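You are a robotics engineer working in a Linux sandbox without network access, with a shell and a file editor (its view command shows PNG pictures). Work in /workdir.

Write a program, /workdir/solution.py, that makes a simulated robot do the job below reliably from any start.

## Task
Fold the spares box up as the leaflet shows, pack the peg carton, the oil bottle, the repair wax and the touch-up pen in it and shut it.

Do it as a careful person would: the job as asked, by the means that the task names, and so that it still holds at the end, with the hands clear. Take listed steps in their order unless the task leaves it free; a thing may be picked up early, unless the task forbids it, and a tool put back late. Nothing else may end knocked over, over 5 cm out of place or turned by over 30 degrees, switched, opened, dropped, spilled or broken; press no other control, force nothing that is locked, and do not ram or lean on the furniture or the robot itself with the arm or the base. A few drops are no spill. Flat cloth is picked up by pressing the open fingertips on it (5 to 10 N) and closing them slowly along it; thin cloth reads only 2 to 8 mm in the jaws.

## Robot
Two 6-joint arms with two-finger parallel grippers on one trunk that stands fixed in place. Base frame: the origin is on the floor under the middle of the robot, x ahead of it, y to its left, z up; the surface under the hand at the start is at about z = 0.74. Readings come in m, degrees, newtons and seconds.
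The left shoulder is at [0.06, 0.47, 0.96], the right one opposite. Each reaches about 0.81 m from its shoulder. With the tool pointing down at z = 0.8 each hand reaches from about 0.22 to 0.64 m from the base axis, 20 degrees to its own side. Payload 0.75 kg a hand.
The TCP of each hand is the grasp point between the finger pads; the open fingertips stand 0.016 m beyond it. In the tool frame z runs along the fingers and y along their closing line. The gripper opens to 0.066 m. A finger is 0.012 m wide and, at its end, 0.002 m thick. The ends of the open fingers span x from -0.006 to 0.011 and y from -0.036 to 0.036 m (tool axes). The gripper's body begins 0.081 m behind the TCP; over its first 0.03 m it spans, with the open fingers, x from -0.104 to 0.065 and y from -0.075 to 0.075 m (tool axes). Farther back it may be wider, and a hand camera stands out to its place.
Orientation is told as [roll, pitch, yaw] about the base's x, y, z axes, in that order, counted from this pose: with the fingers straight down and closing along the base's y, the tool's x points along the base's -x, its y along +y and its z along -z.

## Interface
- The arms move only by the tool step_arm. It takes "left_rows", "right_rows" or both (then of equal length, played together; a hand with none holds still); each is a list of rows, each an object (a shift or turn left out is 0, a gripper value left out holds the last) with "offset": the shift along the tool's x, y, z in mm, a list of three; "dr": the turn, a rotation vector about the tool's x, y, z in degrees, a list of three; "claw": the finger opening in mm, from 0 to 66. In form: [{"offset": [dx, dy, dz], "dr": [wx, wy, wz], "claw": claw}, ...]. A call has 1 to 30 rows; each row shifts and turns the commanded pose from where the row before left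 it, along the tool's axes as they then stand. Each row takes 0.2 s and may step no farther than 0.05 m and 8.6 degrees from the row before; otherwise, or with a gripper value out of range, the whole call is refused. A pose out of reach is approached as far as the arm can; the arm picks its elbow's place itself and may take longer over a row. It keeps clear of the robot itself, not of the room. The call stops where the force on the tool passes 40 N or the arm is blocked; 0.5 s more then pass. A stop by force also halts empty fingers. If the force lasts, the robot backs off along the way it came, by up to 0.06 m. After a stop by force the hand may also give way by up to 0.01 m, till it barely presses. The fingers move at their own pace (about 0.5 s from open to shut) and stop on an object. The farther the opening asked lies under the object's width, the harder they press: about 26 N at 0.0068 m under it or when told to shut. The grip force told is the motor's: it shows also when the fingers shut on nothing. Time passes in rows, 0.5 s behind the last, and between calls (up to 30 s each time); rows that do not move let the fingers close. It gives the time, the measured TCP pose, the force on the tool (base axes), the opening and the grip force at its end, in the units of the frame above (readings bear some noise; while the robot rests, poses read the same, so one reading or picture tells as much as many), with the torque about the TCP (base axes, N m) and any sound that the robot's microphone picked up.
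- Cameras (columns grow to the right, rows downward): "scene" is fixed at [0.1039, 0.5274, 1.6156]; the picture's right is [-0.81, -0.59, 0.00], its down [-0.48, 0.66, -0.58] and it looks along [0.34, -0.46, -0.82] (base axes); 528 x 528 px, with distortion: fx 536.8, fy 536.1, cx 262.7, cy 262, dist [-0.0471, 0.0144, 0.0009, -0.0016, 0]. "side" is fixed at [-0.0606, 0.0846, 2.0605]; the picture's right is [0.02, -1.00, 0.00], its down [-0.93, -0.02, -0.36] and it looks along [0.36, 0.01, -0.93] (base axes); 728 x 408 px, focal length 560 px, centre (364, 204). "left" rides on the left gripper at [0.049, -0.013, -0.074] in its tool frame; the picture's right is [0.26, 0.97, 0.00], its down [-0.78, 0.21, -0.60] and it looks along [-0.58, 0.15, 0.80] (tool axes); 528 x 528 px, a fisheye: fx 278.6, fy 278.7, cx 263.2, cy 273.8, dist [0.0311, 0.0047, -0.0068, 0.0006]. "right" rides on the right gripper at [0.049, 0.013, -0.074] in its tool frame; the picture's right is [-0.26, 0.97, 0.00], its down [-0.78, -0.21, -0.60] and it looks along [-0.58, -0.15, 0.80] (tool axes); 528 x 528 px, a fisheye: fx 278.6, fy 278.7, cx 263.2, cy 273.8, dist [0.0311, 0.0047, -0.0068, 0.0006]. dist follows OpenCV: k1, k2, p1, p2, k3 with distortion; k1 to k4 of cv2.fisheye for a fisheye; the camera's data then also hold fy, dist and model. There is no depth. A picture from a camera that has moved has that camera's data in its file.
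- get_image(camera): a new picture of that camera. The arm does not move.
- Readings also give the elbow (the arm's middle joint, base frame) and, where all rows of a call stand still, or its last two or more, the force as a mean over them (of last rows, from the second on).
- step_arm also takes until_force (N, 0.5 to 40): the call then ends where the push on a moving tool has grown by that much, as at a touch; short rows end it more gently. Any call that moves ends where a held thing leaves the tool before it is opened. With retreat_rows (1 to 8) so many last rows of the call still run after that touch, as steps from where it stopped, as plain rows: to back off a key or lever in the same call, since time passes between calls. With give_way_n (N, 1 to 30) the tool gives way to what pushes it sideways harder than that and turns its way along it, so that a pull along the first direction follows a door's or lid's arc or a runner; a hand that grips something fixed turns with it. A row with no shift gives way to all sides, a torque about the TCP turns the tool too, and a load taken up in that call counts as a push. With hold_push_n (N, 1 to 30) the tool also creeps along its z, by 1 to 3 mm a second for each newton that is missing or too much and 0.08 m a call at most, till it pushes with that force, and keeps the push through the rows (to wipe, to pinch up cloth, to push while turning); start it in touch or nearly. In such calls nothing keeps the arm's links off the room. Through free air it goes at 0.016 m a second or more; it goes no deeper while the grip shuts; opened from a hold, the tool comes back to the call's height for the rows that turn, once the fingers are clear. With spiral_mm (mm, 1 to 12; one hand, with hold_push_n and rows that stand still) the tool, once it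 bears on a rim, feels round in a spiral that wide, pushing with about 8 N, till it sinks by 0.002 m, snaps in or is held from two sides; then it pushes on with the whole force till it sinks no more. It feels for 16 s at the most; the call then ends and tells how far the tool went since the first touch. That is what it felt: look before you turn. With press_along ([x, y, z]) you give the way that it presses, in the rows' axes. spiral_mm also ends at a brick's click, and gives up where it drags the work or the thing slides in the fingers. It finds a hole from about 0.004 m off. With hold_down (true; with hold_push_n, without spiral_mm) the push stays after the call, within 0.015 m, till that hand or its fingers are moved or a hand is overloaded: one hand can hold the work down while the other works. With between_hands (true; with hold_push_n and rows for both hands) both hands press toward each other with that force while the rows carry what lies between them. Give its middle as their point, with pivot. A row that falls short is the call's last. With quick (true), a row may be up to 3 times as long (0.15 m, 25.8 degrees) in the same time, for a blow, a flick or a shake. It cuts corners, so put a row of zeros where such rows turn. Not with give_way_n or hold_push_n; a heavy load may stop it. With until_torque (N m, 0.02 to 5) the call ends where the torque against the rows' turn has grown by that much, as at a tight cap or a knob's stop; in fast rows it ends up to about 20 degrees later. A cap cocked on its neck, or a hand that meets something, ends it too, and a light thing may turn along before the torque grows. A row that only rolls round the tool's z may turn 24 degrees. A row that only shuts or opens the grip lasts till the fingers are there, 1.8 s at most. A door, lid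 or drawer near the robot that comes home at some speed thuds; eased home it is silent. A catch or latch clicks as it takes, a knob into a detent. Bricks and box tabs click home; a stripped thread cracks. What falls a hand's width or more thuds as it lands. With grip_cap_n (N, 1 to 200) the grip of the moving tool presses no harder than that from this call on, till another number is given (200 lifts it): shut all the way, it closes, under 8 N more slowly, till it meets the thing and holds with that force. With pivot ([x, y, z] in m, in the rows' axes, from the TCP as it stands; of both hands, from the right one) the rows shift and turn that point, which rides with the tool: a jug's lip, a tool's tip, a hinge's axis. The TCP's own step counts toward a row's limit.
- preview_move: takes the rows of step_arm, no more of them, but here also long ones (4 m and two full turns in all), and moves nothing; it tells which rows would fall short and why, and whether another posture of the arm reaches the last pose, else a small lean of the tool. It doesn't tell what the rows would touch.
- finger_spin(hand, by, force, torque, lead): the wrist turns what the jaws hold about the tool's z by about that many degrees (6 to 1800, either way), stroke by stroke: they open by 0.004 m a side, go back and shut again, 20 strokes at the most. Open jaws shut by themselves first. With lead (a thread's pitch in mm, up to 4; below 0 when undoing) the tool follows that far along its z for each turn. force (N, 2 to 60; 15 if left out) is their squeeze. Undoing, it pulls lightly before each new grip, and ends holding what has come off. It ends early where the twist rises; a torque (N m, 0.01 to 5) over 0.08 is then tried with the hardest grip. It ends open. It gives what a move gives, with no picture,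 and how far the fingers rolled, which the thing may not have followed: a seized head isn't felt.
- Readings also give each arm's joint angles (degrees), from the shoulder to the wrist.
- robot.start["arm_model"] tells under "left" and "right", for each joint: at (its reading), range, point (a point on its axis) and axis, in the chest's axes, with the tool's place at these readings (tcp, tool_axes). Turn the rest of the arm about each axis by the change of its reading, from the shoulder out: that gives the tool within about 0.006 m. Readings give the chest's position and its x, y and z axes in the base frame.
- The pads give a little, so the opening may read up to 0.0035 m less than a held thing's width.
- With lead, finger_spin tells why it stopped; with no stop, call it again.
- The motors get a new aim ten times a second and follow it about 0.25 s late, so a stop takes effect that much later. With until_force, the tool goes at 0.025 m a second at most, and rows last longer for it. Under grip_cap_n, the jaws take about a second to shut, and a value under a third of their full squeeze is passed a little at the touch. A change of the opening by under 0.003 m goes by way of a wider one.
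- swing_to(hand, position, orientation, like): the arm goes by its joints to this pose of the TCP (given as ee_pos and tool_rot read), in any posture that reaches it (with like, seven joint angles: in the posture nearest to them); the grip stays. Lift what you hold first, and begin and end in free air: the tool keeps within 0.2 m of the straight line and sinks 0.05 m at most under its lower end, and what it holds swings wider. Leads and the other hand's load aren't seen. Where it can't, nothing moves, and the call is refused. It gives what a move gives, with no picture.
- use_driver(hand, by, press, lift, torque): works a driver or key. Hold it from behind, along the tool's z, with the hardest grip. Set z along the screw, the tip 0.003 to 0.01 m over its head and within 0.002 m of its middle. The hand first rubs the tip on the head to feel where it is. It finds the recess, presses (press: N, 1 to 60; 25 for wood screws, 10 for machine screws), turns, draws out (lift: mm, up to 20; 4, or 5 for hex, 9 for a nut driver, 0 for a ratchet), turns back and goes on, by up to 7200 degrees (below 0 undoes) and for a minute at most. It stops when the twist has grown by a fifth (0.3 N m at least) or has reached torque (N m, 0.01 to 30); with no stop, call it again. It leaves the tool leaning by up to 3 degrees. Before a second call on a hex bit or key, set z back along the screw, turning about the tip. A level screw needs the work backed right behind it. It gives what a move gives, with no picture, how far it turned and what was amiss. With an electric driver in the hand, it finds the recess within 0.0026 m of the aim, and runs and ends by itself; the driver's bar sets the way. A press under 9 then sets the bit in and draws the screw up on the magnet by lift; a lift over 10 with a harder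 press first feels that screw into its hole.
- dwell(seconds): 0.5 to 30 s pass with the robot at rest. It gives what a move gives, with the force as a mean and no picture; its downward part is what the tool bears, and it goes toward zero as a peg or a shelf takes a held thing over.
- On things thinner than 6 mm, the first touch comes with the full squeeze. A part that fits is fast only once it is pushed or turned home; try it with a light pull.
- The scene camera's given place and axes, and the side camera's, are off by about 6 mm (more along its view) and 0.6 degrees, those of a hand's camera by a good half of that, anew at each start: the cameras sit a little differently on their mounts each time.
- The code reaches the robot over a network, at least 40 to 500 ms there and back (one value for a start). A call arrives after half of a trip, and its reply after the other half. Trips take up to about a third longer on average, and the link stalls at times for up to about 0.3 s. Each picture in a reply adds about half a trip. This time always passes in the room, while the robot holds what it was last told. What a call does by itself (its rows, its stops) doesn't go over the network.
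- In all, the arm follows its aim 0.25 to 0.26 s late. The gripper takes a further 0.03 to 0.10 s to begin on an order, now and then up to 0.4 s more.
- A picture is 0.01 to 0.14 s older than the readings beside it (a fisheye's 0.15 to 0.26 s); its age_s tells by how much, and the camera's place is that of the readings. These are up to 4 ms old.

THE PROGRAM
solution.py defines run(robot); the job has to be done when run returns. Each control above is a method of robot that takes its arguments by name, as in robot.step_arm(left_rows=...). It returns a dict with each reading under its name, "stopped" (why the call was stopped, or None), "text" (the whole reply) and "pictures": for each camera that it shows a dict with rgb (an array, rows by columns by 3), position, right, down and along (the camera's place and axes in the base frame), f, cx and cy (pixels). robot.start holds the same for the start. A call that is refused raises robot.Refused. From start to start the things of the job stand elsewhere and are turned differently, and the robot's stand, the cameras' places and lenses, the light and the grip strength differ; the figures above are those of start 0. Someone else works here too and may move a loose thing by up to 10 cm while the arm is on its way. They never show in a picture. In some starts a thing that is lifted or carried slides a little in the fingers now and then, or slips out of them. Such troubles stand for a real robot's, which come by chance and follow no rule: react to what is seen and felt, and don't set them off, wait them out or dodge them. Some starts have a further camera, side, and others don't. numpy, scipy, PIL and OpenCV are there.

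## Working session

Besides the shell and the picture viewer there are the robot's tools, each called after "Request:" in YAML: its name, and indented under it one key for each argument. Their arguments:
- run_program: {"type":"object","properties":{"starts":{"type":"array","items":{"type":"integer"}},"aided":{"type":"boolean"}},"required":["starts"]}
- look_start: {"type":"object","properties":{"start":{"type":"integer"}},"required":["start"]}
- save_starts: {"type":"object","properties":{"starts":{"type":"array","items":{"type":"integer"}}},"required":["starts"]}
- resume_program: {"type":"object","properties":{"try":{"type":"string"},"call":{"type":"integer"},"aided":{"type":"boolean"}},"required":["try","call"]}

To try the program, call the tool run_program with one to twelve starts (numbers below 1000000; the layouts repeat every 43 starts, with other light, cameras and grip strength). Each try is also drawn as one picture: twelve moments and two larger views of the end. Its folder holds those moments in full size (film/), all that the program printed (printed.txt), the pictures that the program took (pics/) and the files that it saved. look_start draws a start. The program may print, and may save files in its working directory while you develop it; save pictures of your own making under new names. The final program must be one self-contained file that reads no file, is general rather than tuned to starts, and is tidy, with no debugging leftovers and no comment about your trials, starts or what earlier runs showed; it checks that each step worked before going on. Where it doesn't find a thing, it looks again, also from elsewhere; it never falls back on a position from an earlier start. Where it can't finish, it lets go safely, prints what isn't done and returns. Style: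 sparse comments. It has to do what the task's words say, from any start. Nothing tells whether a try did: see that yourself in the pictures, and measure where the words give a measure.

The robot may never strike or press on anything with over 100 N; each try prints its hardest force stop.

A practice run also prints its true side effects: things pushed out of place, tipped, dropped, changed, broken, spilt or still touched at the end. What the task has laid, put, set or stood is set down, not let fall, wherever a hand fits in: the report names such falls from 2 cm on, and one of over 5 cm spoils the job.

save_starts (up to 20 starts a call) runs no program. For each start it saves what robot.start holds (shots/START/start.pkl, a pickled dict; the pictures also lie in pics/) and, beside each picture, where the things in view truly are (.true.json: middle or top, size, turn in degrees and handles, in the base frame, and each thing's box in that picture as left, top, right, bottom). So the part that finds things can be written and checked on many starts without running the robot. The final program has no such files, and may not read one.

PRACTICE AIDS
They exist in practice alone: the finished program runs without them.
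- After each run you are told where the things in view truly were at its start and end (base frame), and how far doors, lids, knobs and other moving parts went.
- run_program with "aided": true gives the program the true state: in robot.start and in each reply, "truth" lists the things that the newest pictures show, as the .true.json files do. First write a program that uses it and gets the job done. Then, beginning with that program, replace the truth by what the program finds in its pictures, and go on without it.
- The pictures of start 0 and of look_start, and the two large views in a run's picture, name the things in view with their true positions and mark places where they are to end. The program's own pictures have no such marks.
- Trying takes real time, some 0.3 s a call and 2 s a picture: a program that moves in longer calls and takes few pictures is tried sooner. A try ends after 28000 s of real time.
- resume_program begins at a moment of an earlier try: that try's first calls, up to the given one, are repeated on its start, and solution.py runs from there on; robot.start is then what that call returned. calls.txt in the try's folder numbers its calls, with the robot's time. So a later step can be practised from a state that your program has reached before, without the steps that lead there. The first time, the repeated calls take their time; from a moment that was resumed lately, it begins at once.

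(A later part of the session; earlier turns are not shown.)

```bash
cd /workdir && cat src/d_rig.py src/e_picture.py
```

```text
PLATFORM_X, PLATFORM_Z = 0.18, 0.84
CRUISE = 0.88


def surface_points(vertices, spacing):
    points = []
    for triangle in vertices[ConvexHull(vertices).simplices]:
        n = int(norm(triangle - np.roll(triangle, 1, 0)).max() / spacing) + 1
        points.append(np.array([(i, j, n - i - j) for i in range(n + 1) for j in range(n + 1 - i)]) @ triangle / n)
    points = np.vstack(points)
    return np.vstack([points[np.unique(np.round(points / spacing), axis=0, return_index=True)[1]], vertices])


FINGERS = np.vstack([surface_points(part, 0.003) for part in hand_parts(1, 0)[:2]])


class Rig:
    """Plans and plays the moves of both arms."""

    def __init__(self, robot):
        self.robot = robot
        self.left, self.right = Arm('left', robot.start), Arm('right', robot.start)
        self.arms = (self.left, self.right)
        self.skins = {(arm, claw): np.vstack([surface_points(part, 0.012) for part in hand_parts(arm.side, claw)])
                      for arm in self.arms for claw in (0, 33, 66)}
        self.obstacles = []
        self.heard = ''

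    def other(self, arm):
        return self.right if arm is self.left else self.left

    def skin(self, arm, q, claw):
        tip, axes, _ = arm.forward(q)
        return self.skins[arm, 33 * round(claw / 33)] @ axes.T + tip

    def clearance(self, arm, steps, *others):
        """The least room that the hand has on its way, less what it should keep free."""
        room = 0.02
        for q, claw, push in steps[::-2]:
            points = self.skin(arm, q, claw)
            told = self.skin(arm, q - arm.error + arm.forward(q)[2] @ push / STIFFNESS, claw)
            body = points[self.skins[arm, 33 * round(claw / 33)][:, 2] < -0.06]
            room = min(room, np.maximum(told[:, 0] - PLATFORM_X, told[:, 2] - PLATFORM_Z).min() - 0.006,
                       body[:, 2].min() - TABLE - 0.006, norm(told - arm.shoulder).min() - 0.13,
                       *[tree.query(points, distance_upper_bound=0.04)[0].min() - margin
                         for tree, margin in (*self.obstacles, *others)])
        return room

    def swept(self, arm, steps=None):
        """What the other hand has to keep clear of."""
        steps = steps or [(arm.joints, arm.claw, arm.push)]
        return cKDTree(np.vstack([self.skin(arm, q, claw) for q, claw, _ in steps[::-2]])), 0.014

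    def options(self, arm, plans, *others):
        """For each plan and wrist posture that the arm can follow: its room, its index and its steps."""
        for index, ways in enumerate(plans):
            starts = [arm.inverse(ways[0].at, ways[0].axes, arm.joints * [1, 1, 1, 0, 0, 1] + [0, 0, 0, 0, pitch, 0])
                      for pitch in (9, -9)]
            for q in {q[4]: q for q in starts if q is not None}.values():
                steps = arm.path(ways, q)
                if steps is not None:
                    elbow, wrist = np.degrees(np.abs([step[0][[2, 4]] for step in steps]).min(0))
                    room = min(self.clearance(arm, steps, *others), (wrist - 12) * MM, (elbow - 22) / 3 * MM)
                    if room > -0.006:
                        yield room, index, steps

    def ranked(self, arm, plans, *others):
        """The plans with good room in their order, then the rest by their room."""
        tight = []
        for option in self.options(arm, plans, *others):
            if option[0] > 0.005:
                yield option
            else:
                tight.append(option)
        yield from sorted(tight, key=lambda option: -option[0])

    def reaches(self, arm, steps):
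        rows, last = [], arm.command
        for q, _, push in steps[::-(len(steps) // 30 + 1)][::-1]:
            row, last = arm.row(last, q, push)
            rows.append(row)
        return 'fall short' not in self.robot.preview_move(**{f'{arm.name}_rows': rows})['text']

    def route(self, arm, goal, claw, card):
        """Waypoints to the given joint angles, over the work and past the other hand."""
        tip, axes = arm.aim()
        end, end_axes, _ = arm.forward(goal)
        best, others = (-0.006, None), (self.swept(self.other(arm)), (card, 0.012))
        for height, back in itertools.product(CRUISE + np.array([-0.04, 0, 0.05, 0.1, 0.14]), (0, 0.04, 0.09)):
            over = [np.array([p[0], p[1] + back * arm.side, max(p[2], height)]) for p in (tip, end)]
            up, down = arm.path([Way(over[0])]), arm.path([Way(over[1])], goal)
            if up is None or down is None:
                continue
            first, last = up[-1][0], down[-1][0]
            # The wrist passes its stretched pose with the other joints at rest.
            flip = [np.r_[(first + last)[:4] / 2, np.sign(q[4]) * 0.35, (first + last)[5] / 2] for q in (first, last)]
            across = [Way(by_joints=q, claw=claw, pace=40) for q in flip * int(first[4] * last[4] < 0) + [last]]
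            ways = [Way(over[0]), *across, Way(end, end_axes)]
            steps = arm.path(ways)
            if steps is None:
                continue
            low = min(self.skin(arm, q, opening)[:, 2].min() for q, opening, _ in arm.path(across, first))
            room = min(self.clearance(arm, steps[1:-1], *others), low - CRUISE + 0.055)
            if room > 0:
                return ways
            best = max(best, (room, ways), key=lambda option: option[0])
        return best[1]

    def begin(self, arm, plans, card, *others, tries=3):
        """Bring the hand to the start of the best plan, and return the rest of that plan."""
        arm.trim = np.zeros(6)
        for _, index, steps in itertools.islice(self.ranked(arm, plans, self.swept(self.other(arm)), *others), 8):
            ways = self.route(arm, *steps[0][:2], card)
            if ways and self.reaches(arm, arm.path(ways) + steps):
                try:
                    self.move({arm: ways})
                    arm.learn_sag()
                    return plans[index][1:]
                except FellShort:
                    if not tries:
                        raise
                return self.begin(arm, plans, card, *others, tries=tries - 1)
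        raise NoRoom(f'the {arm.name} hand has no free way')

    def move(self, plan, **options):
        paths = {arm: arm.path(ways) for arm, ways in plan.items()}
        if any(steps is None for steps in paths.values()):
            raise Failed('a pose is out of reach')
        count = max(map(len, paths.values())) + 2
        for first in range(0, count, 30):
            rows = {f'{arm.name}_rows': arm.rows((steps + steps[-1:] * count)[first:min(first + 30, count)])
                    for arm, steps in paths.items()}
            self.take(self.robot.step_arm(**rows, **options))

    def dwell(self, seconds):
        self.take(self.robot.dwell(seconds=seconds))

    def take(self, reading):
        self.last = reading
        for arm in self.arms:
            arm.read(reading)
        self.heard += ' '.join(str(value) for key, value in reading.items() if 'sound' in key or 'heard' in key)
        short = [f'{key}: {value}' for key, value in reading.items() if 'out of reach' in key]
        if reading['stopped'] or short:
            for arm in self.arms:
                arm.take_over()
            raise FellShort(short[0]) if short else Failed(reading['stopped'])

    def bear_down(self, arm):
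        """Go deeper till the hand feels that it presses as it should."""
        for _ in range(5):
            missing = -arm.push[2] - arm.force[2]
            if abs(missing - 0.15 * arm.push[2]) < -0.5 * arm.push[2]:
                break
            arm.trim = arm.trim - arm.forward(arm.joints)[2][:, 2] * missing / STIFFNESS
            self.move({arm: [Way(push=arm.push)]})

    def correct(self, arm, along=np.eye(3), most=6.0):
        """Take up what the fingertips lag behind their aim, as far as so many newtons explain."""
        levers = arm.forward(arm.joints)[2]
        lag = along.T @ along @ (arm.aim()[0] - arm.pose()[0])
        force = along.T @ along @ np.linalg.solve(levers.T / STIFFNESS @ levers + 1e-4 * np.eye(3), lag)
        arm.trim = arm.trim + levers @ force / max(1, norm(force) / most) / STIFFNESS




class Picture:
    def __init__(self, name, data, arm, tones):
        self.name, self.arm, self.angles = name, arm, arm and arm.angles
        self.told = np.array(data['position']), np.column_stack([data[key] for key in ('right', 'down', 'along')])
        self.position, self.axes = self.told
        self.focal, self.centre = np.array([data['f'], data.get('fy', data['f'])]), np.array([data['cx'], data['cy']])
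        self.dist, self.fisheye = np.array(data.get('dist', np.zeros(5))), data.get('model') == 'fisheye'
        self.slip = np.zeros(6)

        # The table serves as the reference for colour cast and brightness.
        rgb = cv2.GaussianBlur(np.asarray(data['rgb'], np.float32), (0, 0), 0.7) + 4
        warm, yellow = self.hues(rgb)
        table = (yellow - warm > 0.28) & (warm < 0.05) & (np.abs(yellow - 0.3) < 0.16) & (rgb[..., 1] > 45)
        if table.sum() > 2000:
            tones.append(rgb[table].mean(0))
        if tones:
            rgb *= (np.array([89.6, 100, 75.6]) / np.median(tones[:10], 0)).astype(np.float32)
        warm, yellow = self.hues(rgb)
        self.rgb, self.light = rgb, rgb[..., 1].copy()
        self.green = (np.abs(warm + 0.1) < 0.13) & (np.abs(yellow - 0.32) < 0.18) & (yellow - warm > 0.23) & (self.light > 22)
        self.card = (np.abs(warm - 0.32) < 0.22) & (np.abs(yellow - 0.39) < 0.23) & (self.light > 18)
        self.white = (np.abs(warm - 0.02) < 0.1) & (np.abs(yellow) < 0.15) & (self.light > 95)
        self.colours = {'paper': (np.abs(warm - 0.02) < 0.13) & (np.abs(yellow - 0.02) < 0.17) & (self.light > 110),
                        'black': (self.light < 75) & (yellow < 0.3) & (warm < 0.28) & ~self.green,
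                        'brown': warm > 0.2,
                        'blue': (warm < -0.15) & (yellow < -0.05) & (self.light > 15),
                        'amber': (warm > 0.38) & (yellow < 1.4 * warm) & (rgb[..., 0] < 150),
                        'gold': (yellow > 0.45 + warm) & (warm > 0.03),
                        'orange': (warm > 0.5) & (rgb[..., 0] > np.interp(warm, (0.55, 0.7), (140, 70)))}
        self.layers = np.dstack([rgb[..., 0] - rgb[..., 1], self.light, self.card, self.green | self.white])

    @staticmethod
    def hues(rgb):
        return np.log(rgb[..., 0] / rgb[..., 1]), np.log(rgb[..., 1] / rgb[..., 2])

    def pose(self, errors):
        """The camera's true place and axes, given the errors of its mount and of its arm's joints."""
        position, axes = self.told
        position, axes = position + axes @ errors[:3], axes @ turn(errors[3:6])
        if not self.arm:
            return position, axes
        (told, told_axes, _), (tip, tip_axes, _) = (self.arm.forward(self.angles + e) for e in (0, errors[6:]))
        return tip + tip_axes @ told_axes.T @ (position - told), tip_axes @ told_axes.T @ axes

    def project(self, points):
        x, y, z = np.moveaxis((points - self.position) @ self.axes, -1, 0)
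        k = self.dist
        if self.fisheye:
            off = np.hypot(x, y) + 1e-9
            angle = np.minimum(np.arctan2(off, z), 1.6)
            scale = angle * np.polyval([*k[::-1], 1], angle ** 2) / off
            u, v = x * scale, y * scale
        else:
            x, y = x / np.maximum(z, 0.01), y / np.maximum(z, 0.01)
            r2 = np.minimum(x * x + y * y, 1)
            scale = 1 + r2 * (k[0] + r2 * (k[1] + r2 * k[4])) + 2 * (k[2] * y + k[3] * x)
            u, v = x * scale + k[3] * r2, y * scale + k[2] * r2
        return np.stack([u, v], -1) * self.focal + self.centre

    @staticmethod
    def sample(layer, pixels):
        flat = np.zeros((-(-(pixels.size + 1) // 2000) * 1000, 2), np.float32)
        flat[:pixels.size // 2] = pixels.reshape(-1, 2)
        values = cv2.remap(np.asarray(layer, np.float32), flat.reshape(-1, 1000, 2), None, cv2.INTER_LINEAR)
        return values.reshape(-1, *layer.shape[2:])[:pixels.size // 2].reshape(pixels.shape[:-1] + layer.shape[2:])

    def overlooks(self, points):
        return unit(self.position - points)[..., 2] > 0.6

    def shows(self, layer, points):
        return self.sample(layer, self.project(points))


def edge_samples():
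    """Points along the panels' edges: panel index, place in the flat blank, and the way out."""
    rows = []
    for index, (_, _, _, outline) in enumerate(PANELS.values()):
        outline = np.c_[outline, np.zeros(len(outline))]
        for a, b in zip(outline, np.roll(outline, -1, 0)):
            out, count = np.cross(unit(b - a), UP), int(norm(b - a) / 6)
            out *= np.sign(out @ (a - outline.mean(0)))
            rows += [(index, (a + (b - a) * (i + 0.5) / count) * MM, out) for i in range(count)]
    return map(np.array, zip(*rows))


def slab(outline):
    sides = np.insert(ConvexHull(np.array(outline) * MM).equations, 2, 0, 1)
    return np.vstack([sides, [[0, 0, s, -CARD / 2 * MM] for s in (1, -1) * 3]])[:9]


NAMES = list(PANELS)
EDGE_PANEL, EDGE_POINT, EDGE_OUT = edge_samples()
SLABS = np.array([slab(panel[3]) for panel in PANELS.values()])


def family(name):
    return [name] + [kin for child in NAMES if PANELS[child][0] == name for kin in family(child)]


class Card:
    """The box's panels in space."""

    def __init__(self, box):
        frames = box.frames()
        self.rots, self.shifts = (np.array([frames[name][k] for name in NAMES]) for k in (0, 1))

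    def place(self, panel, points):
        return np.einsum('nij,nj->ni', self.rots[panel], points) + self.shifts[panel]

    def behind(self, eye, points):
        """How far beyond each point the line of sight first meets the card."""
        normals = (SLABS[..., :3] @ self.rots.transpose(0, 2, 1))
        start = (np.einsum('pki,pi->pk', normals, eye - self.shifts) + SLABS[..., 3]).astype(np.float32)
        rates = normals.astype(np.float32) @ unit(points - eye).T.astype(np.float32) + np.float32(1e-9)
        depth = -start[..., None] / rates
        enter, leave = np.where(rates < 0, depth, 0).max(1), np.where(rates > 0, depth, 9).min(1)
        return np.where(enter < leave, enter, 9).min(0) - norm(points - eye)


class Outline:
    """The edges of the card that a picture should show, and how well it shows them at each offset."""

    def __init__(self, picture, card, reach, panels=NAMES):
        chosen = np.isin(EDGE_PANEL, [NAMES.index(name) for name in panels])
        panel, local, eye = EDGE_PANEL[chosen], EDGE_POINT[chosen].copy(), picture.position
        out, face = np.einsum('nij,nj->ni', card.rots[panel], EDGE_OUT[chosen]), card.rots[panel, :, 2]
        sight = eye - card.place(panel, local)
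        local[:, 2] = -np.sign((sight * out).sum(1) * (sight * face).sum(1)) * CARD / 2 * MM
        points, along = card.place(panel, local), np.cross(face, out)
        away = unit(np.cross(along, sight))
        away *= np.sign((away * out).sum(1))[:, None]
        pixels, beyond = picture.project(points), card.behind(eye, points + 0.0025 * away)
        seen = ((card.behind(eye, points + 0.0002 * away) > 0) & (beyond > 0.006)
                & np.all((pixels > 3) & (pixels < np.array(picture.light.shape[::-1]) - 4), 1))
        self.panel, self.local, self.pixels, self.outer = panel[seen], local[seen], pixels[seen], beyond[seen] > 1
        across = unit(picture.project((points + along * MM)[seen]) - self.pixels)[:, ::-1] * [1, -1]
        step = ((picture.project((points + away * MM)[seen]) - self.pixels) * across).sum(1)
        self.across, self.scale = across * np.sign(step)[:, None], np.abs(step)

        self.reach = 1.5 + reach * self.scale
        width = int(2 * min(self.reach.max(initial=2), 45)) + 2
        self.offsets = np.arange(-width, width + 1) / 2
        line = self.pixels[:, None] + self.across[:, None] * (np.arange(-width - 4, width + 5) / 2)[:, None]
        red, light, brown, ground = np.moveaxis(picture.sample(picture.layers, line), -1, 0)
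        level = (light[:, :-8] + light[:, 8:]) / 2 + 8
        against_ground = np.maximum(red[:, 2:-6] - red[:, 6:-2], 0) / level / 0.12 * ground[:, 8:]
        against_card = np.abs(light[:, 2:-6] - light[:, 6:-2]) / level / 0.14 * brown[:, 8:]
        self.strength = np.where(self.outer[:, None], against_ground, against_card) * brown[:, :-8]
        self.covered = (brown + ground)[:, width - 2:width + 11].mean(1) < 0.6
        onward = (-sight * (points[:, 2:] - TABLE) / sight[:, 2:])[seen]
        self.steep, self.backdrop = norm(onward[:, :2]) < 0.12, (points[seen] + onward)[:, :2]

    def best(self):
        """For each sample, the offset and the strength of the likeliest edge."""
        worth = np.tanh(self.strength) * np.maximum(1 - (self.offsets / self.reach[:, None]) ** 2 / 2, 0)
        worth[:, 1:-1] *= self.strength[:, 1:-1] >= np.maximum(self.strength[:, :-2], self.strength[:, 2:])
        around = worth[:, 2:-2].argmax(1)[:, None] + np.arange(5)
        peak = np.take_along_axis(self.strength, around, 1) ** 4 + 1e-9
        return (self.offsets[around] * peak).sum(1) / peak.sum(1), worth[:, 2:-2].max(1, initial=0)
```

```bash
cd /workdir && cat src/f_eyes.py
```

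```text
MOUNT_SPREAD = np.array([0.003] * 3 + [0.007] * 3)
JOINT_SPREAD = np.radians([2, 1, 1, 4, 2, 3])
SLIP_SPREAD = np.array([0.0007] * 3 + [0.002] * 3)
PLACE = {'x': 30, 'y': 30, 'yaw': 10}


def nudged(box, changes):
    """The box with its place (mm, degrees) and folds changed by so much."""
    folds = {name: box.folds[name] + changes.get(name, 0) for name in NAMES}
    return box.moved(*(changes.get(key, 0) for key in PLACE)).folded(folds)


def locate(pictures, layers, thing, shift, twist):
    """The place within so many mm and degrees where each part of the thing covers the best pixels of its layer."""
    points, parts = thing.marks()
    while shift > 2:
        moves = corners(*(np.linspace(-span, span, 9) for span in (shift, shift, twist)))
        options = [thing.moved(*move) for move in moves]
        places = np.array([points @ option.axes.T + option.at(0, 0, 0) for option in options], np.float32)
        scores = -1e-4 * norm(moves / [shift, shift, twist])
        for picture, own in zip(pictures, layers):
            blur = max(shift / 8 * MM * picture.focal[0] / norm(picture.position - thing.at(0, 0, 0)), 0.5)
            scores += cover(picture, [cv2.GaussianBlur(np.float32(layer), (0, 0), blur) for layer in own], places, parts)
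        thing, shift, twist = options[scores.argmax()], shift / 2, twist / 2.2
    return thing


def cover(picture, layers, points, parts):
    shares = [picture.shows(layer, points[..., parts == part, :]).mean(-1) for part, layer in enumerate(layers)]
    return np.average(shares, 0, np.sqrt(np.bincount(parts)))


def card_layers(pictures):
    return [[0.3 * picture.card - picture.green - 0.3 * picture.white] for picture in pictures]


def likeliest_fold(pictures, box, name, doubt):
    def score(angle):
        option, kin = box.folded({name: angle}), family(name)
        card, points = Card(option), option.points(*set(NAMES) - set(kin))[::3]
        total = -((angle - box.folds[name]) / doubt) ** 2
        for picture in pictures:
            edges = Outline(picture, card, 1.5, kin)
            total += np.sum((edges.best()[1] - 0.4) * ~edges.covered) - 0.3 * picture.shows(picture.green, points).sum()
        return total
    step = 1 if name in ('back', 'lid', 'front') else 2.5
    angles = np.arange(max(box.folds[name] - 3.5 * doubt, -15 if 'ear' in name else 0), box.folds[name] + 2 * doubt, step)
    return box.folded({name: max(angles, key=score)})


CELL = 0.004
CELLS = np.stack(np.meshgrid(np.arange(0.12, 0.8, CELL), np.arange(-0.68, 0.58, CELL), TABLE, indexing='ij'), -1)[:, :, 0]


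def key_colour(picture, name):
    return picture.colours[next(iter(LOOKS[name]))[0]]


def spare_layers(picture, spare):
    """For each part of the spare, how well each pixel suits it. Print and stripes count as what surrounds them."""
    size = 2 * int(0.005 * picture.focal[0] / norm(picture.position - spare.at(0, 0, 20))) + 3
    masks = [np.any([picture.colours[colour] for colour in colours], 0) for colours in LOOKS[spare.name]]
    return [np.where(cv2.morphologyEx(np.uint8(mask), cv2.MORPH_CLOSE, np.ones((size, size))),
                     0.8 + 0.2 * key_colour(picture, spare.name), -1.0 * picture.green) for mask in masks]


def match_spare(pictures, guess, shift=16, twist=25):
    """How well the pictures from above show the spare near the guess (above 0 if they do), and where."""
    pictures = [picture for picture in pictures if picture.overlooks(guess.at(0, 0, 0))]
    layers = [spare_layers(picture, guess) for picture in pictures]
    spare = locate(pictures, layers, guess, shift, twist)
    points, parts = spare.points(), spare.marks()[1]
    return sum(max(cover(p, own, points, parts) - 0.5 + 8 * min(p.shows(key_colour(p, spare.name), points).mean() - 0.06, 0), 0)
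               for p, own in zip(pictures, layers)), spare


def find_spare(pictures, name, allowed, *guesses):
    """The spare at its likeliest place among the allowed cells, or None."""
    votes = sum(p.shows(key_colour(p, name), CELLS + 0.014 * UP) * p.overlooks(CELLS) for p in pictures)
    votes, found = ndimage.gaussian_filter(votes, 3.5) * allowed, [(0.08, None)]
    found += [match_spare(pictures, guess) for guess in guesses if guess]
    while len(found) < 20 and votes.max() > 0.08 and max(worth for worth, _ in found) < 0.18 + 0.02 * len(pictures):
        spot = CELLS[np.unravel_index(votes.argmax(), votes.shape)]
        votes *= norm(CELLS - spot) > 0.06
        found += [match_spare(pictures, Spare(*spot[:2], yaw, name), 30, 40) for yaw in range(0, 360, 90)]
    return max(found, key=lambda option: option[0])[1]


class Table:
    """The table's edges and what else stands on it."""

    def __init__(self, pictures, things):
        votes = sum(p.shows(p.green, CELLS) * (1 if p.arm else 0.5) for p in pictures)
        self.near = np.percentile([CELLS[column.argmax(), 0, 0] for column in (votes > 2.5).T if column.any()], 20)
        self.right = np.percentile([CELLS[0, row.argmax(), 1] for row in votes > 2.5 if row.any()], 20)
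        on_top = (CELLS[..., 0] > self.near + 0.015) & (CELLS[..., 1] > self.right + 0.015)
        loose = cKDTree(np.vstack([thing.points()[:, :2] for thing in things])).query(CELLS[..., :2])[0] < 0.005
        taken = ndimage.binary_opening(on_top & (votes < 0.9) & ~loose, np.ones((5, 5)))
        white = sum(p.shows(p.white, CELLS) for p in pictures) > 2
        labels, count = ndimage.label(taken)
        depth, heights = ndimage.distance_transform_edt(taken) * CELL, np.zeros(taken.shape)
        for part in (labels == label for label in range(1, count + 1)):
            if white[part].mean() > 0.5 and CELLS[part][:, 0].mean() > self.near + 0.35:
                heights[part] = np.minimum(2 * depth[part], 0.27)  # a leaflet, leaning back
            else:
                heights[part] = 0.09 if part.sum() * CELL ** 2 > 0.016 else 0.04
        inner = ndimage.minimum_filter(heights, 3)
        shell = [CELLS[(heights > z) & (inner < z + 0.006)] + z * UP for z in np.arange(0, 0.27, 0.005)]
        self.clutter = cKDTree(np.vstack(shell))
        self.free = ~taken & (CELLS[..., 0] > self.near) & (CELLS[..., 1] > self.right)


class Eyes:
    """Keeps track of the box, and of the errors in what the cameras and the joints tell."""

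    def __init__(self, rig):
        self.rig = rig
        self.arms = {arm.name: arm for arm in rig.arms}
        self.fixed = [name for name in rig.robot.start['pictures'] if name not in self.arms]
        self.errors = {name: np.zeros(12) for name in [*self.arms, *self.fixed]}
        self.tones = {name: [] for name in self.errors}
        self.box = self.before = Box(0.4, -0.05, 0, dict.fromkeys(NAMES, 0.0))
        self.doubts = {}
        self.pictures = []
        self.brink = -np.inf

    def picture(self, name):
        reading = self.rig.robot.get_image(camera=name)
        picture = Picture(name, reading['pictures'][name], self.arms.get(name), self.tones[name])
        self.settle(picture)
        return picture

    def settle(self, picture):
        picture.position, picture.axes = picture.pose(self.errors[picture.name] + np.r_[picture.slip, np.zeros(6)])

    def fit(self, pictures, box, spreads, reaches, calibrate=False, panels=NAMES):
        """Bring the card's edges onto those in the pictures. Spreads tell what may change, and how readily."""
        keys, cameras = list(spreads), sorted({picture.name for picture in pictures}) * calibrate
        spread = np.concatenate([list(spreads.values()), *[SLIP_SPREAD] * len(pictures),
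                                 *[np.r_[MOUNT_SPREAD * (1 if name in self.arms else 2.5), JOINT_SPREAD] for name in cameras]])
        state = np.concatenate([np.zeros(len(keys)), *[picture.slip for picture in pictures],
                                *[self.errors[name] for name in cameras]])
        slips = len(keys) + np.arange(6 * len(pictures)).reshape(-1, 6)
        errors = dict(zip(cameras, len(keys) + slips.size + np.arange(12 * len(cameras)).reshape(-1, 12)))
        fitted = box
        for reach in reaches:
            card, varied = Card(fitted), [Card(nudged(fitted, {key: 0.01})) for key in keys]
            information, pull = np.diag(spread ** -2.0), -state / spread ** 2
            for picture, own in zip(pictures, slips):
                edges = Outline(picture, card, reach, panels)
                miss, worth = edges.best()
                points = card.place(edges.panel, edges.local)
                slope = np.stack([((picture.project(points + 1e-5 * axis) - edges.pixels) * edges.across).sum(1) / 1e-5
                                  for axis in np.eye(3)], 1)
                poses = [picture.pose(self.errors[picture.name] + step) for step in 1e-4 * np.eye(13, 12, -1)]
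                motions = np.array([np.r_[position - poses[0][0], axes @ turn_between(poses[0][1], axes)]
                                    for position, axes in poses[1:]]) / 1e-4
                by_camera = -np.c_[slope, np.cross(points - picture.position, slope)] @ motions.T
                by_box = [((other.place(edges.panel, edges.local) - points) * slope).sum(1) / 0.01 for other in varied]
                columns = np.r_[:len(keys), own, errors.get(picture.name, own[:0])]
                jacobian = np.column_stack([*by_box, by_camera[:, :6], by_camera])[:, :len(columns)]
                noise = (0.5 + (0.3 + reach / 5) * edges.scale) * np.where(edges.outer, 1, 2.5)
                weight = (worth > 0.3) * worth / (1 + (miss / (edges.reach / 2.5)) ** 2) / (2 * noise) ** 2
                information[np.ix_(columns, columns)] += jacobian.T * weight @ jacobian
                pull[columns] += jacobian.T * weight @ miss
            state = state + np.linalg.solve(information, pull)
            fitted = nudged(box, dict(zip(keys, state)))
            self.errors.update({name: state[columns] for name, columns in errors.items()})
            for picture, own in zip(pictures, slips):
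                picture.slip = state[own]
                self.settle(picture)
        return fitted

    def agreement(self, pictures, box, reach):
        """The share of the box's outline that the pictures bear out, less for card that isn't there."""
        outlines = [Outline(picture, Card(box), reach) for picture in pictures]
        worth = np.concatenate([e.best()[1][e.outer & e.steep & ~e.covered & np.all(e.backdrop > self.brink, 1)]
                                for e in outlines])
        absent = max(picture.shows(picture.green, box.points()[::3]).mean() for picture in pictures)
        return worth.sum() / (len(worth) + 10) - 2 * max(absent - 0.012 * reach, 0)

    def find_blank(self, pictures):
        layers = card_layers(pictures)
        boxes = [self.fit(pictures, locate(pictures, layers, self.box.moved(*move), 110, 25), PLACE, (15, 8, 4))
                 for move in corners((-40, 40), (-90, 90), (-25, 25))]
        box = max(boxes, key=lambda box: self.agreement(pictures, box, 5))
        if self.agreement(pictures, box, 5) < 0.35:
            return False
        self.box, self.pictures = box, pictures
        return True

    def calibrate(self, picture):
        """Learn the errors of the cameras and joints from one more picture of the flat blank."""
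        box = self.box
        self.settle(picture)
        if picture.arm and sum(other.arm is picture.arm for other in self.pictures) < 2:
            self.fit([picture], box, {}, (30, 25, 20, 14, 9, 6, 4), True)
        self.pictures.append(picture)
        self.box = self.fit(self.pictures, box, PLACE, (10, 6, 3, 2), True)

    def expect(self, folds, place=None):
        """Note what the hands are about to change."""
        self.before = self.box
        self.box = (Box(*place, self.box.folds) if place else self.box).folded(folds)
        self.doubts.update(dict.fromkeys(folds, 30))

    def fix(self, folds):
        self.box = self.before = self.box.folded(folds)
        self.doubts = {name: doubt for name, doubt in self.doubts.items() if name not in folds}

    def look(self):
        self.pictures = [self.picture(name) for name in (*self.arms, 'scene')]
        self.box = self.before = self.track(self.pictures)
        self.doubts = dict.fromkeys(self.doubts, 7)

    def glance(self, arm):
        """Take up a small shift of the box, as the hand that is to work on it sees it."""
        picture = self.picture(arm.name)
        self.box = self.fit([picture], self.box, {'x': 4, 'y': 4, 'yaw': 1.5}, (8, 4, 2))
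        return picture

    def track(self, pictures):
        changed = [name for name, doubt in self.doubts.items() if doubt > 10]
        steady = [name for name in NAMES if not any(name in family(other) for other in changed)]
        half_done = self.box.folded({name: (self.box.folds[name] + self.before.folds[name]) / 2 for name in changed})
        best = (0.4, None)
        for shift, guess in itertools.product((0, 40, 130), (self.box, half_done, self.before)):
            box = locate(pictures, card_layers(pictures), guess, shift, shift / 3)
            box = self.fit(pictures, box, PLACE, (14, 10, 6, 3), panels=steady)
            for name in sorted(self.doubts, key=NAMES.index):
                box = likeliest_fold(pictures, box, name, self.doubts[name])
            box = self.fit(pictures, box, {**PLACE, **dict.fromkeys(self.doubts, 4)}, (3, 2, 1))
            best = max(best, (self.agreement(pictures, box, 2) - 0.03 * bool(best[1]), box), key=lambda found: found[0])
            if best[0] > (0.58 if guess is self.before else 1 if 'lid' in changed else 0.68):
                break
        if best[1] is None:
            raise Failed('the box is not to be seen')
        return best[1]
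```

```bash
cd /workdir && cat src/g_hands.py src/h_steps.py
```

```text
FRONT = ('front', 'rim', 'inner', 'near tab', 'far tab')
AT_HAND, AFAR = (150, 180), (240, 270)


class Hands:
    """What the steps have in common: how the hands hold, touch, leave and look at the box."""

    def __init__(self, robot):
        self.rig = Rig(robot)
        self.left, self.right = self.rig.arms
        self.eyes = Eyes(self.rig)
        self.move = self.rig.move
        self.table = None
        self.spares = {}

    @property
    def box(self):
        return self.eyes.box

    def begin(self, arm, plans, *others):
        return self.rig.begin(arm, list(plans), self.box.raised()[0], *others)

    def hand(self, arm, lean, tilt=0, spin=0):
        """Axes of a hand that leans to its own side, tilts to the far side and closes along the box's x."""
        return self.box.axes @ ry(tilt) @ rx(-arm.side * lean) @ rz(spin - arm.side * 90) @ DOWN

    def corner(self, axes, claw=0, toward=(0, 0, 0)):
        """From the lowest corner of the fingertip that lies that way to the middle between the tips."""
        return (axes[:, 0] * np.clip(axes[2, 0] * 20, -1, 1) * 5.5
                - axes[:, 1] * np.sign(axes[:, 1] @ self.box.axes @ toward) * claw / 2) * MM

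    def touch(self, axes, box, panel, x, y, force=0.0, claw=0, finger=0):
        """A finger (or both, shut) at the outside of a panel, its tip over the given point of it."""
        rot = box.frames()[panel][0]
        points = FINGERS[FINGERS[:, 1] * finger >= 0] @ axes.T @ rot / MM + [x, y, 0]
        tip = box.on(panel, x, y, -CARD / 2 - points[inside(PANELS[panel][3], points, 1), 2].max())
        return Way(tip - axes[:, 1] * finger * claw / 2 * MM, axes, claw, rot[:, 2] * force)

    def swing(self, axes, claw, pivot, out, radius, angle, inward=0.0, onward=0.0):
        """A fingertip at a panel that stands at that angle about a crease, pushing toward and round it."""
        radial, tangent = np.array(out) * cos(angle) + UP * sin(angle), UP * cos(angle) - np.array(out) * sin(angle)
        return Way(self.box.at(*(pivot + radial * radius)) + self.corner(axes, claw, out), axes, claw,
                   self.box.axes @ (onward * tangent - inward * radial), pace=10)

    def holds(self, arm, spots, force=15, leans=(36, 43, 28, 50), spins=(0,), height=CARD):
        plans = []
        for (x, y), spin, lean, tilt in itertools.product(spots, spins, leans, (0, -10, -20, 10, -30)):
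            axes = self.hand(arm, lean, tilt, spin)
            spot = self.box.at(x, y, height) + self.corner(axes)
            plans.append([Way(spot + 0.03 * UP, axes, 0), Way(spot, pace=8), Way(push=-force * UP, rows=2)])
        return plans

    def clear_of(self, holds):
        """The raised card, but for the front wall where that is what the hand is to hold."""
        at_front = abs(self.box.local(holds[0][1].at)[1] - HALF_Y) < 15
        return self.box.raised(*FRONT * int(at_front))

    def press(self, arm, holds, *others):
        self.move({arm: self.begin(arm, holds, self.clear_of(holds), *others)})
        self.rig.bear_down(arm)

    def work(self, arm, plans, holds):
        """Hold the card down with the other hand, where it leaves room, and bring this one to its work."""
        rig, holder, best = self.rig, self.rig.other(arm), (-1, None)
        for own, _, steps in itertools.islice(rig.ranked(arm, plans()), 6):
            swept = rig.swept(arm, steps)
            for room, _, _ in rig.options(holder, holds, swept, self.clear_of(holds)):
                best = max(best, (min(own, room), swept), key=lambda option: option[0])
                if room > min(own, 0.005):
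                    break
            if best[0] >= min(own, 0.005):
                break
        if best[1] is None:
            raise NoRoom('the hands have no room side by side')
        self.make_way(arm)
        self.press(holder, holds, best[1])
        self.eyes.glance(arm)
        return self.begin(arm, plans())

    def leave(self, arm):
        """Ease off, let go and draw the hand up."""
        tip, axes = arm.pose()
        let_go = [Way(claw=min(arm.width + 24, OPEN), rows=3)] if arm.width > arm.claw + 1.2 else []
        if not let_go and tip[2] > TABLE + 0.065:
            return
        arm.trim = np.zeros(6)
        home = unit(arm.shoulder - tip)
        for start, way in itertools.product((tip, tip + 0.004 * home, arm.aim()[0]), (UP, UP - axes[:, 2], UP + home)):
            ways = [Way(start, rows=2), *let_go, Way(start + way / way[2] * 0.02, pace=10),
                    Way(start + way / way[2] * max(0.02, TABLE + 0.075 - start[2]))]
            if arm.path(ways):
                return self.move({arm: ways})

    def views(self, arm, distances):
        return [[Way(self.box.at(x, y * arm.side, z), self.hand(arm, lean, tilt), OPEN)]
                for z, y, x, tilt, lean in itertools.product((125, 170, 215), distances, (-10, -50), (0, -15), (20, 32))]

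    def make_way(self, arm, distances=AT_HAND):
        self.begin(arm, self.views(arm, distances), (self.box.raised()[0], 0.03))

    def inspect(self):
        """Take the hands off the box and see where it is and how its panels stand."""
        for tries in (2, 1, 0):
            try:
                for arm in sorted(self.rig.arms, key=lambda arm: -arm.tcp[2]):
                    self.leave(arm)
                for arm in sorted(self.rig.arms, key=lambda arm: -arm.tcp[2], reverse=tries == 1):
                    self.make_way(arm)
                return self.eyes.look()
            except Failed:
                if not tries:
                    raise


class Folder(Hands):
    """The single moves of the folding."""

    def drag(self, spots, goal):
        """Press on the flat card and slide it to the goal; it takes two hands to turn it."""
        start, plan = self.box, {}
        line = [Place(*place) for place in np.linspace((start.x, start.y, start.yaw), goal, 13)]
        for arm, options in spots.items():
            on_table = [spot for spot in options if start.at(*spot, 0)[0] > self.table.near + 0.03
                        and min(place.at(*spot, 0)[1] for place in line) > self.table.right + 0.02]
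            plans = self.holds(arm, on_table, 7, (30, 40, 20) if arm is self.left else (0, 10, 20, 30))
            for ways in plans:
                path = [place.at(*start.local(ways[1].at)) for place in line]
                pull = np.interp(norm(path[-1] - path[0]), (0, 0.05), (0, 3.5))
                ways += [Way(b, push=pull * unit(b - a) - 7 * UP) for a, b in zip(path, path[1:])]
            ways = self.begin(arm, plans)
            self.move({arm: ways[:2]})
            self.rig.bear_down(arm)
            plan[arm] = ways[2:]
        self.eyes.expect({}, goal)
        self.move(plan)
        self.catch_up(*spots)

    def catch_up(self, *arms):
        for _ in range(3):
            if max(norm((arm.aim()[0] - arm.pose()[0])[:2]) for arm in arms) < 0.004:
                break
            for arm in arms:
                self.rig.correct(arm, np.eye(3)[:2], 2)
            self.move({arm: [Way(push=arm.push)] for arm in arms})

    def square_up(self, goal):
        if abs(self.box.yaw - goal[2]) < 4 or self.box.y > goal[1] + 0.05:
            self.drag({self.right: [(0, -55)]}, (*goal[:2], self.box.yaw))
        else:
            self.drag({self.left: [(0, 145), (0, 110)], self.right: [(0, -215), (60, -200), (60, -160)]}, goal)

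    def shift(self, s, place):
        """Take the tray by a side wall, which also sets that wall upright, and slide it to the given place."""
        R, name, plans = self.right, f'{SIDE[s]} side', []
        spot, end = self.box.on(name, s * 116, -10), Place(*place).at(s * HALF_X, -10, 26)
        for lean in (15, 25, 5, 35):
            axes = self.hand(R, lean, -4 * s)
            plans.append([Way(spot + 0.045 * UP, axes, 40), Way(spot, pace=12), Way(claw=0, rows=5),
                          Way(end, rz(place[2] - self.box.yaw) @ axes, rows=3, pace=12), Way(rows=2),
                          Way(claw=40, rows=3), Way(end + 0.06 * UP)])
        ways = self.begin(R, plans, self.box.raised(*set(NAMES) - set(family('lid'))))
        self.eyes.expect({name: 86} if name in self.eyes.doubts else {}, place)
        self.move({R: ways[:-2]})
        self.catch_up(R)
        self.move({R: ways[-2:]})

    def ease_side(self, s):
        """Hold a side wall flat and raise the blank's other edge, so that the crease between takes a set."""
        arm = self.right if s < 0 else self.left
        holder, out, reach = self.rig.other(arm), (-s, 0, 0), 2 * HALF_X + WALL
        flat = self.box.folds[f'{SIDE[-s]} side'] < 6
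        force = 7 if flat else 4

        def plans():
            for scoop, lean in itertools.product((8, 5), (28, 20, 36, 12, 44)):
                def at(*stage):
                    return self.swing(self.hand(arm, lean, -s * scoop), OPEN, np.array([s * HALF_X, 0, -1]), out, *stage)
                outside = at(reach + 7, 0)
                ways = [replace(outside, at=outside.at + 0.03 * UP)]
                for top in (24, 45)[not flat:]:
                    ways += [replace(outside, pace=6), replace(at(reach, 0, force), rows=5),
                             replace(at(reach, 0, force), rows=2),
                             *[at(reach, angle, force, 1.2) for angle in (1, 2, *np.linspace(4, top, top // 4))],
                             *[replace(at(reach, angle, force * 0.6), pace=20) for angle in range(top - 8, 7, -8)],
                             replace(at(reach + 8, 6), rows=3)]
                yield ways
        ways = self.work(arm, plans, self.holds(holder, [(s * 112, 0), (s * 112, 25 * holder.side)]))
        self.eyes.expect({'near side': 15, 'far side': 15 * (s > 0)})
        self.move({arm: ways, holder: [Way(push=holder.push, rows=5),
                                       Way(push=holder.push + self.box.axes @ out * force / 2, rows=5)]})

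    def crease(self, arm, ways, seconds, folds):
        """Hold the fold at its deepest for a while: the last four waypoints let it spring back."""
        self.eyes.expect(folds)
        self.move({arm: ways[:-4]})
        self.rig.dwell(seconds)
        self.move({arm: ways[-4:]})

    def fold_side(self, s):
        R, name = self.right, f'{SIDE[s]} side'

        def plans():
            rest = self.box.folds[name]
            first = max(rest - 18, 0)
            for scoop, lean in itertools.product((14, 8, 4, 0, -5) if rest > 18 else (14, 8, 4), (28, 20, 36, 12, 44)):
                def at(*stage):
                    return self.swing(self.hand(R, lean, s * scoop), OPEN, np.array([s * HALF_X, -8, 0]), (s, 0, 0), *stage)
                outside = at(WALL * cos(rest - first) + 9, first)
                yield [replace(outside, at=outside.at + 0.035 * UP), replace(outside, pace=6),
                       replace(at(44, first, 3), rows=3),
                       *[at(np.interp(angle, (0, 45), (43, 35)), angle, np.interp(angle, (20, 60), (3, 0)),
                            np.interp(angle, (0, 30, 120, 140), (2, 5, 7, 9)))
                         for angle in np.linspace(first + 7, 141, 19)],
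                       replace(at(38, 100), rows=3), at(40, 70), at(45, 50), Way(at(45, 50).at + 0.05 * UP)]
        self.crease(R, self.work(R, plans, self.holds(self.left, [(0, 30), (-20, 45)])), 15,
                    {name: 82, ear(s, 1): -6, ear(s, -1): -6})

    def ear_holds(self, arm, end):
        return self.holds(self.rig.other(arm), [(0, -30 * end), (-20, -45 * end), (0, 0)], 18, spins=(0, 90, -90))

    def fold_ear(self, s, end):
        """Start low and far out on the ear, so that it gives way before its side wall does."""
        arm = self.left if end > 0 else self.right
        side, name = f'{SIDE[s]} side', ear(s, end)

        def plans():
            first = self.box.folds[name] - 16
            for (scoop, late), lean in itertools.product(((8, 8), (3, 3), (2, -8)), (25, 18, 32, 10, 40, 47)):
                def at(angle, force=0.0):
                    box = self.box.folded({name: angle, side: np.interp(angle, (0, 30), (self.box.folds[side], 90))})
                    return self.touch(self.hand(arm, lean, s * np.interp(angle, (30, 110), (scoop, late))), box, name,
                                      s * np.interp(angle, (40, 100), (106, 114)),
                                      end * np.interp(angle, (30, 110), (117, 111)), force, 30, s * arm.side)
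                outside = at(first)
                yield [replace(outside, at=outside.at + 0.05 * UP), replace(outside, pace=12),
                       *[at(angle, np.interp(angle, (-20, 10, 130), (0, 2, 4)))
                         for angle in np.linspace(first + 8, 143 + 5 * s, 17)],
                       replace(at(100), rows=2), at(75), at(58), Way(at(58).at + 0.06 * UP)]
        self.crease(arm, self.work(arm, plans, self.ear_holds(arm, end)), 4, {side: 75, name: 80})

    def pinch_ear(self, s, end):
        """Push an ear on over with one finger and pinch it toward its side wall, which the other finger backs."""
        arm = self.left if end > 0 else self.right
        side, name = f'{SIDE[s]} side', ear(s, end)

        def plans():
            box, inward, first = self.box.folded({side: 90}), -s * self.box.axes[:, 0], self.box.folds[name] - 18
            for lean, tilt in itertools.product((25, 18, 32, 10, 40, 47), (0, -5)):
                def at(angle, pushing=False):
                    force = pushing * np.interp(angle, (first + 8, 120, 150), (0, 4, 7))
                    way = self.touch(axes, box.folded({name: angle}), name, s * 110, end * 114, force, 0,
                                     np.sign(axes[:, 1] @ inward))
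                    claw = HALF_X + CARD / 2 - s * box.local(way.at)[0] + np.interp(angle, (80, 120, 140), (32, 18, 0))
                    return replace(way, at=way.at - inward * claw / 2 * MM, claw=min(claw, OPEN),
                                   push=way.push - inward * (way.push @ inward) * (90 < angle < 135))
                axes = self.hand(arm, lean, tilt)
                yield [replace(at(first), at=at(first).at - 0.045 * axes[:, 2]), replace(at(first), pace=12),
                       *[at(angle, True) for angle in np.linspace(first + 8, 156, 14)],
                       replace(at(125), rows=3), replace(at(100), rows=2), at(70), Way(at(70).at - 0.05 * axes[:, 2])]
        holds = self.wall_holds() if self.box.folds['inner'] > 70 else self.ear_holds(arm, end)
        self.crease(arm, self.work(arm, plans, holds), 4, {name: 92})

    def ease_front(self):
        """Hold the front wall flat and tip the tray up by a side wall, so that the front crease takes a set."""
        R, pivot = self.right, np.array([0, HALF_Y, 0])

        def plans():
            grip, loose = np.array([HALF_X + 1, -12, 29]), self.box.on('far side', 119, -12)
            for lean, tilt in itertools.product((38, 30, 22, 46), (-4, -8)):
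                def at(angle, force):
                    return Way(self.box.at(*(pivot + rx(-angle) @ (grip - pivot))), self.hand(R, lean - angle, tilt), 0,
                               self.box.axes @ rx(-angle) @ UP * force, pace=10)
                yield [Way(loose + 0.04 * UP, self.hand(R, lean, tilt), 44), Way(loose, pace=12), replace(at(0, 0), rows=5),
                       *[at(angle, min(angle / 4, 3.5)) for angle in range(3, 40, 6)], replace(at(42, 3.5), rows=10),
                       *[at(angle, 0) for angle in (30, 20, 10, 2)], Way(claw=44, rows=3)]
        ways = self.work(R, plans, self.holds(self.left, [(0, 108)]))
        self.eyes.expect({'front': 20, 'far side': 85})
        self.move({R: ways})

    def at_front(self, plan):
        """Hold the tray's floor and bring the left hand to the front wall, in any posture that serves."""
        def plans():
            return itertools.starmap(plan, itertools.product((-20, -28, -12, -34), (-90, 90)))
        return self.work(self.left, plans, self.holds(self.right, [(0, -25), (15, -30)], spins=(-90, 90, 0)))

    def stroke(self, posture, y, z, claw, lean, *push):
        """The left hand with its inner fingertip at that y and z of the box, pushing along these two."""
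        axes = self.hand(self.left, lean, *posture)
        return Way(self.box.at(-8, y, z) + self.corner(axes, claw, (0, -1, 0)), axes, claw,
                   self.box.axes @ [0, *push], rows=3, pace=10)

    def raise_front(self):
        def plan(*posture):
            _, y, z = self.box.local(self.box.on('inner', 0, 176, -1.5))
            return [self.stroke(posture, *stage) for stage in (
                (y + 14, z + 25, 0, 30, 0, 0), (y + 12, max(z - 16, 4), 0, 30, 0, 0), (y - 6, max(z - 12, 6), 0, 30, -2, 0),
                (158, 32, 0, 30, -2, 1), (135, 60, 0, 28, -3, 1.5), (96, 80, 0, 24, -3, 1), (94, 80, 0, 24, -3, 1),
                (145, 60, 0, 28, 0, 0), (180, 55, 0, 30, 0, 0), (185, 85, 0, 30, 0, 0))]
        ways = self.at_front(plan)
        self.eyes.expect({'front': 40})
        self.move({self.left: ways})

    def crease_rim(self):
        """Take the inner wall and the rim loosely between the fingers, so that the lower of their creases gives."""
        def plan(*posture):
            def at(front, rim=0, claw=2, back=0.0):
                slope = self.box.axes @ rx(front + rim - 90) @ self.box.axes.T
                return Way(self.box.folded({'front': front}).on('front', -8, 124) + slope @ UP * back,
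                           slope @ self.hand(self.left, 0, *posture), claw, pace=15)
            rest = self.box.folds['front']
            bent = max(self.box.folds['rim'] + self.box.folds['inner'], 42 - rest)
            return [at(rest, bent, 44, 0.07), at(rest, bent, 44), replace(at(rest, bent), rows=5),
                    *[at(*stage) for stage in np.linspace((rest, bent), (10, 94), 14)],
                    at(25, 50), replace(at(25, 50, 30), rows=3), at(25, 50, 30, 0.03), at(25, 50, 30, 0.07)]
        self.crease(self.left, self.at_front(plan), 3, {'front': 25, 'rim': 48, 'inner': 5})

    def roll_front(self):
        """Stand the front wall up, roll its top over the ears and squeeze its two layers together."""
        L = self.left
        stages = [(165, 75, 0, 30, 0, 0), (160, 42, 0, 30, 0, 0), (135, 43, 0, 30, -2, 1), (106, 59, 0, 28, -3, 0),
                  (77, 65, 20, 22, -4, -2), (54, 59, 46, 12, -3, -5), (43, 49, 46, 6, -2, -9), (45, 38, 44, 3, 0, -11),
                  (50, 27, 30, 2, 0, -11), (54, 18, 25, 1, 0, -10), (56, 10, 23, 0, 0, -7), (73.5, 11, 0, 0, 0, 0)]
        *ways, squeeze = self.at_front(lambda *posture: [self.stroke(posture, *stage) for stage in stages])
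        self.eyes.expect(dict.fromkeys(FRONT[:3], 85))
        self.move({L: ways})
        for rise, rock in ((6, 3), (9, -4), (5, 6), (12, -6)):
            spot = np.r_[squeeze.at[:2], L.pose()[0][2] + rise * MM]
            # Under a lighter squeeze the fingers stroke the tabs down into their slots.
            self.move({L: [Way(spot, claw=0, rows=5),
                           *[Way(claw=6, push=self.box.axes @ [0, y, z], rows=3) for y, z in ((0, -11), (rock, -15), (0, -15))]]})
            if self.locked():
                self.eyes.fix(dict.fromkeys([*FRONT[:3], 'near side', 'far side', ear(1, 1), ear(-1, 1)], 90))
                break
            self.move({L: [replace(ways[-1], at=None, push=(0, 0, 0)), ways[-1]]})
        self.move({L: [Way(claw=OPEN, rows=3), Way(spot + 0.01 * self.box.axes[:, 1])]})

    def locked(self):
        return 'click' in self.rig.heard

    def press_front(self):
        """Press on the wall's top, which sets the tabs all the way down in their slots."""
        self.press(self.left, self.holds(self.left, [(0, HALF_Y - 5)], 22, (20, 12, 28, 36), height=WALL + 3))
        self.rig.dwell(0.5)

    def raise_back(self):
        """Tip the tray up by its front wall while the table keeps the back wall flat."""
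        R, plans = self.right, []
        pivot, grip = np.array([0, -HALF_Y, 2]), np.array([0, HALF_Y - 3.3, 16])
        for tilt, spin in itertools.product((0, -10, -20), (-90, 90)):
            def at(angle, force=0.0):
                axes = self.box.axes @ rx(angle) @ self.box.axes.T @ self.hand(R, 0, tilt, spin)
                return Way(self.box.at(*(pivot + rx(angle) @ (grip - pivot))), axes, 0, -force * UP, pace=15)
            down = replace(at(0), claw=40, pace=12)
            above = replace(down, at=down.at + 0.055 * UP)
            plans.append([above, down, replace(at(0), rows=5), *[at(angle, 3 + angle / 25) for angle in range(6, 97, 6)],
                          replace(at(96, 7), rows=40), *[at(angle) for angle in range(90, -1, -6)],
                          replace(down, rows=3), above])
        self.make_way(self.left, AFAR)
        ways = self.begin(R, plans)
        self.eyes.expect({'back': 38})
        self.move({R: ways})

    def wall_holds(self):
        """Stand astride the front wall, press on the box's floor and grip the wall."""
        plans = []
        for tilt, spin in itertools.product((-20, -28, -10, -34), (90, -90)):
            axes = self.hand(self.left, 0, tilt, spin)
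            spot = self.box.at(0, HALF_Y - 3.3, CARD) + self.corner(axes)
            plans.append([Way(spot + 0.06 * UP, axes, 36), Way(spot + 0.004 * UP, pace=12), Way(claw=16, rows=2),
                          Way(spot, push=-15 * UP, rows=2), Way(claw=0, push=-15 * UP, rows=3)])
        return plans

    @staticmethod
    def gripping(box, name, beyond, along, slant, flip, claw=0, back=0.0):
        """Fingertips on both faces of a wing or the flap, coming from the lid's free end at a slant."""
        _, crease, out, _ = PANELS[name]
        rot = box.frames()[name][0]
        toward, across = rot @ [-sin(slant) * (out[0] or 1), cos(slant), 0], rot[:, 2] * flip
        spot = box.on(name, crease[0] + out[0] * beyond, along if out[0] else crease[1] - beyond)
        return Way(spot - back * toward, np.stack([np.cross(across, toward), across, toward], 1), claw, pace=15)

    def bend(self, name):
        """Grip a wing or the flap and turn it about its crease."""
        s = PANELS[name][2][0]
        approaches = list(itertools.product((24, 17, 11), (s,)) if s else itertools.product((0, -15, 15), (1, -1)))

        def plans():
            rest, back = self.box.folds[name], self.box.folds['back']
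            for top, approach in itertools.product((140, 128, 116), approaches):
                def at(angle, *more):
                    dip = 0 if s else np.interp(angle, (55, top), (0, back - 17))
                    box = self.box.folded({name: angle, 'back': back - dip})
                    return self.gripping(box, name, 22 if s else 11, -235, *approach, *more)
                yield [at(rest, 44, 0.04), at(rest, 44), replace(at(rest), rows=5),
                       *[at(angle) for angle in np.linspace(rest, top, 16)],
                       at(100), at(75), replace(at(75, 24), rows=3), at(75, 24, 0.04)]
        self.crease(self.right, self.work(self.right, plans, self.wall_holds()), 4, {name: 78})

    def wring(self, name):
        """Take a standing wing between its edge and its crease, and turn it on over."""
        s = PANELS[name][2][0]

        def plans():
            first = self.box.folds[name] - 10
            for slant in (24, 17, 11):
                def at(angle, *more):
                    way = self.gripping(self.box.folded({name: angle - 90}), name, -12, -215, slant, s, *more)
                    return replace(way, at=way.at + way.axes[:, 1] * s * np.interp(angle, (60, 90), (0.012, 0.019)))
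                yield [at(first, OPEN, 0.05), at(first, OPEN), replace(at(first, 28), rows=4),
                       *[at(angle, 28) for angle in np.linspace(first, 155, 15)],
                       at(130, 28), replace(at(130, OPEN), rows=3), at(110, OPEN), at(110, OPEN, 0.065)]
        self.crease(self.right, self.work(self.right, plans, self.wall_holds()), 2, {name: 95})

    def shut(self):
        """Push the lid over with one hand while the other leads the flap in behind the front wall."""
        L, R = self.left, self.right

        def plans():
            rest = self.box.folds['back'], self.box.folds['lid']
            for lean, tilt in itertools.product((55, 45), (0, -12)):
                def at(back, lid, force):
                    axes = self.hand(R, np.interp(back + lid, (70, 160), (lean + 10, lean - 20)), tilt)
                    return self.touch(axes, self.box.folded({'back': back, 'lid': lid}), 'lid', 0, -235, force)
                stages = [*np.linspace(rest, (90, max(rest[1], 36)), 7)[1:], *np.linspace((90, max(rest[1], 42)), (90, 60), 4)]
                first = at(*rest, 0.5)
                yield [Way(first.at - 0.035 * self.box.axes[:, 1], first.axes, 0), first, *[at(*stage, 2.5) for stage in stages],
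                       *[replace(at(90, lid, 3), rows=2) for lid in range(66, 91, 6)], replace(at(90, 90, 12), rows=4)]

        def finger(y, z, push=0):
            return Way(self.box.at(0, y, z), push=self.box.axes @ [0, -push, 0], rows=2, pace=10)
        ways = self.work(R, plans, self.holds(L, [(0, HALF_Y - 4)], 10, (48, 40), height=WALL + 3))
        self.eyes.expect({'back': 89, 'lid': 92, 'flap': 87})
        self.move({R: ways[:-6]})
        self.move({L: [finger(80, 60), finger(90, 90)]})
        self.move({R: ways[-6:-5]})
        self.move({L: [finger(70, 82, 2), finger(56, 82, 4)]})
        for way, y, z in zip(ways[-5:-2], (58, 62, 68), (66, 58, 58)):
            self.move({R: [way], L: [finger(y, z, 3)]})
        self.move({L: [finger(90, 66), finger(125, 90)]})
        if R.pose()[0][2] < R.aim()[0][2] + 0.012:
            self.move({R: ways[-2:]})
```

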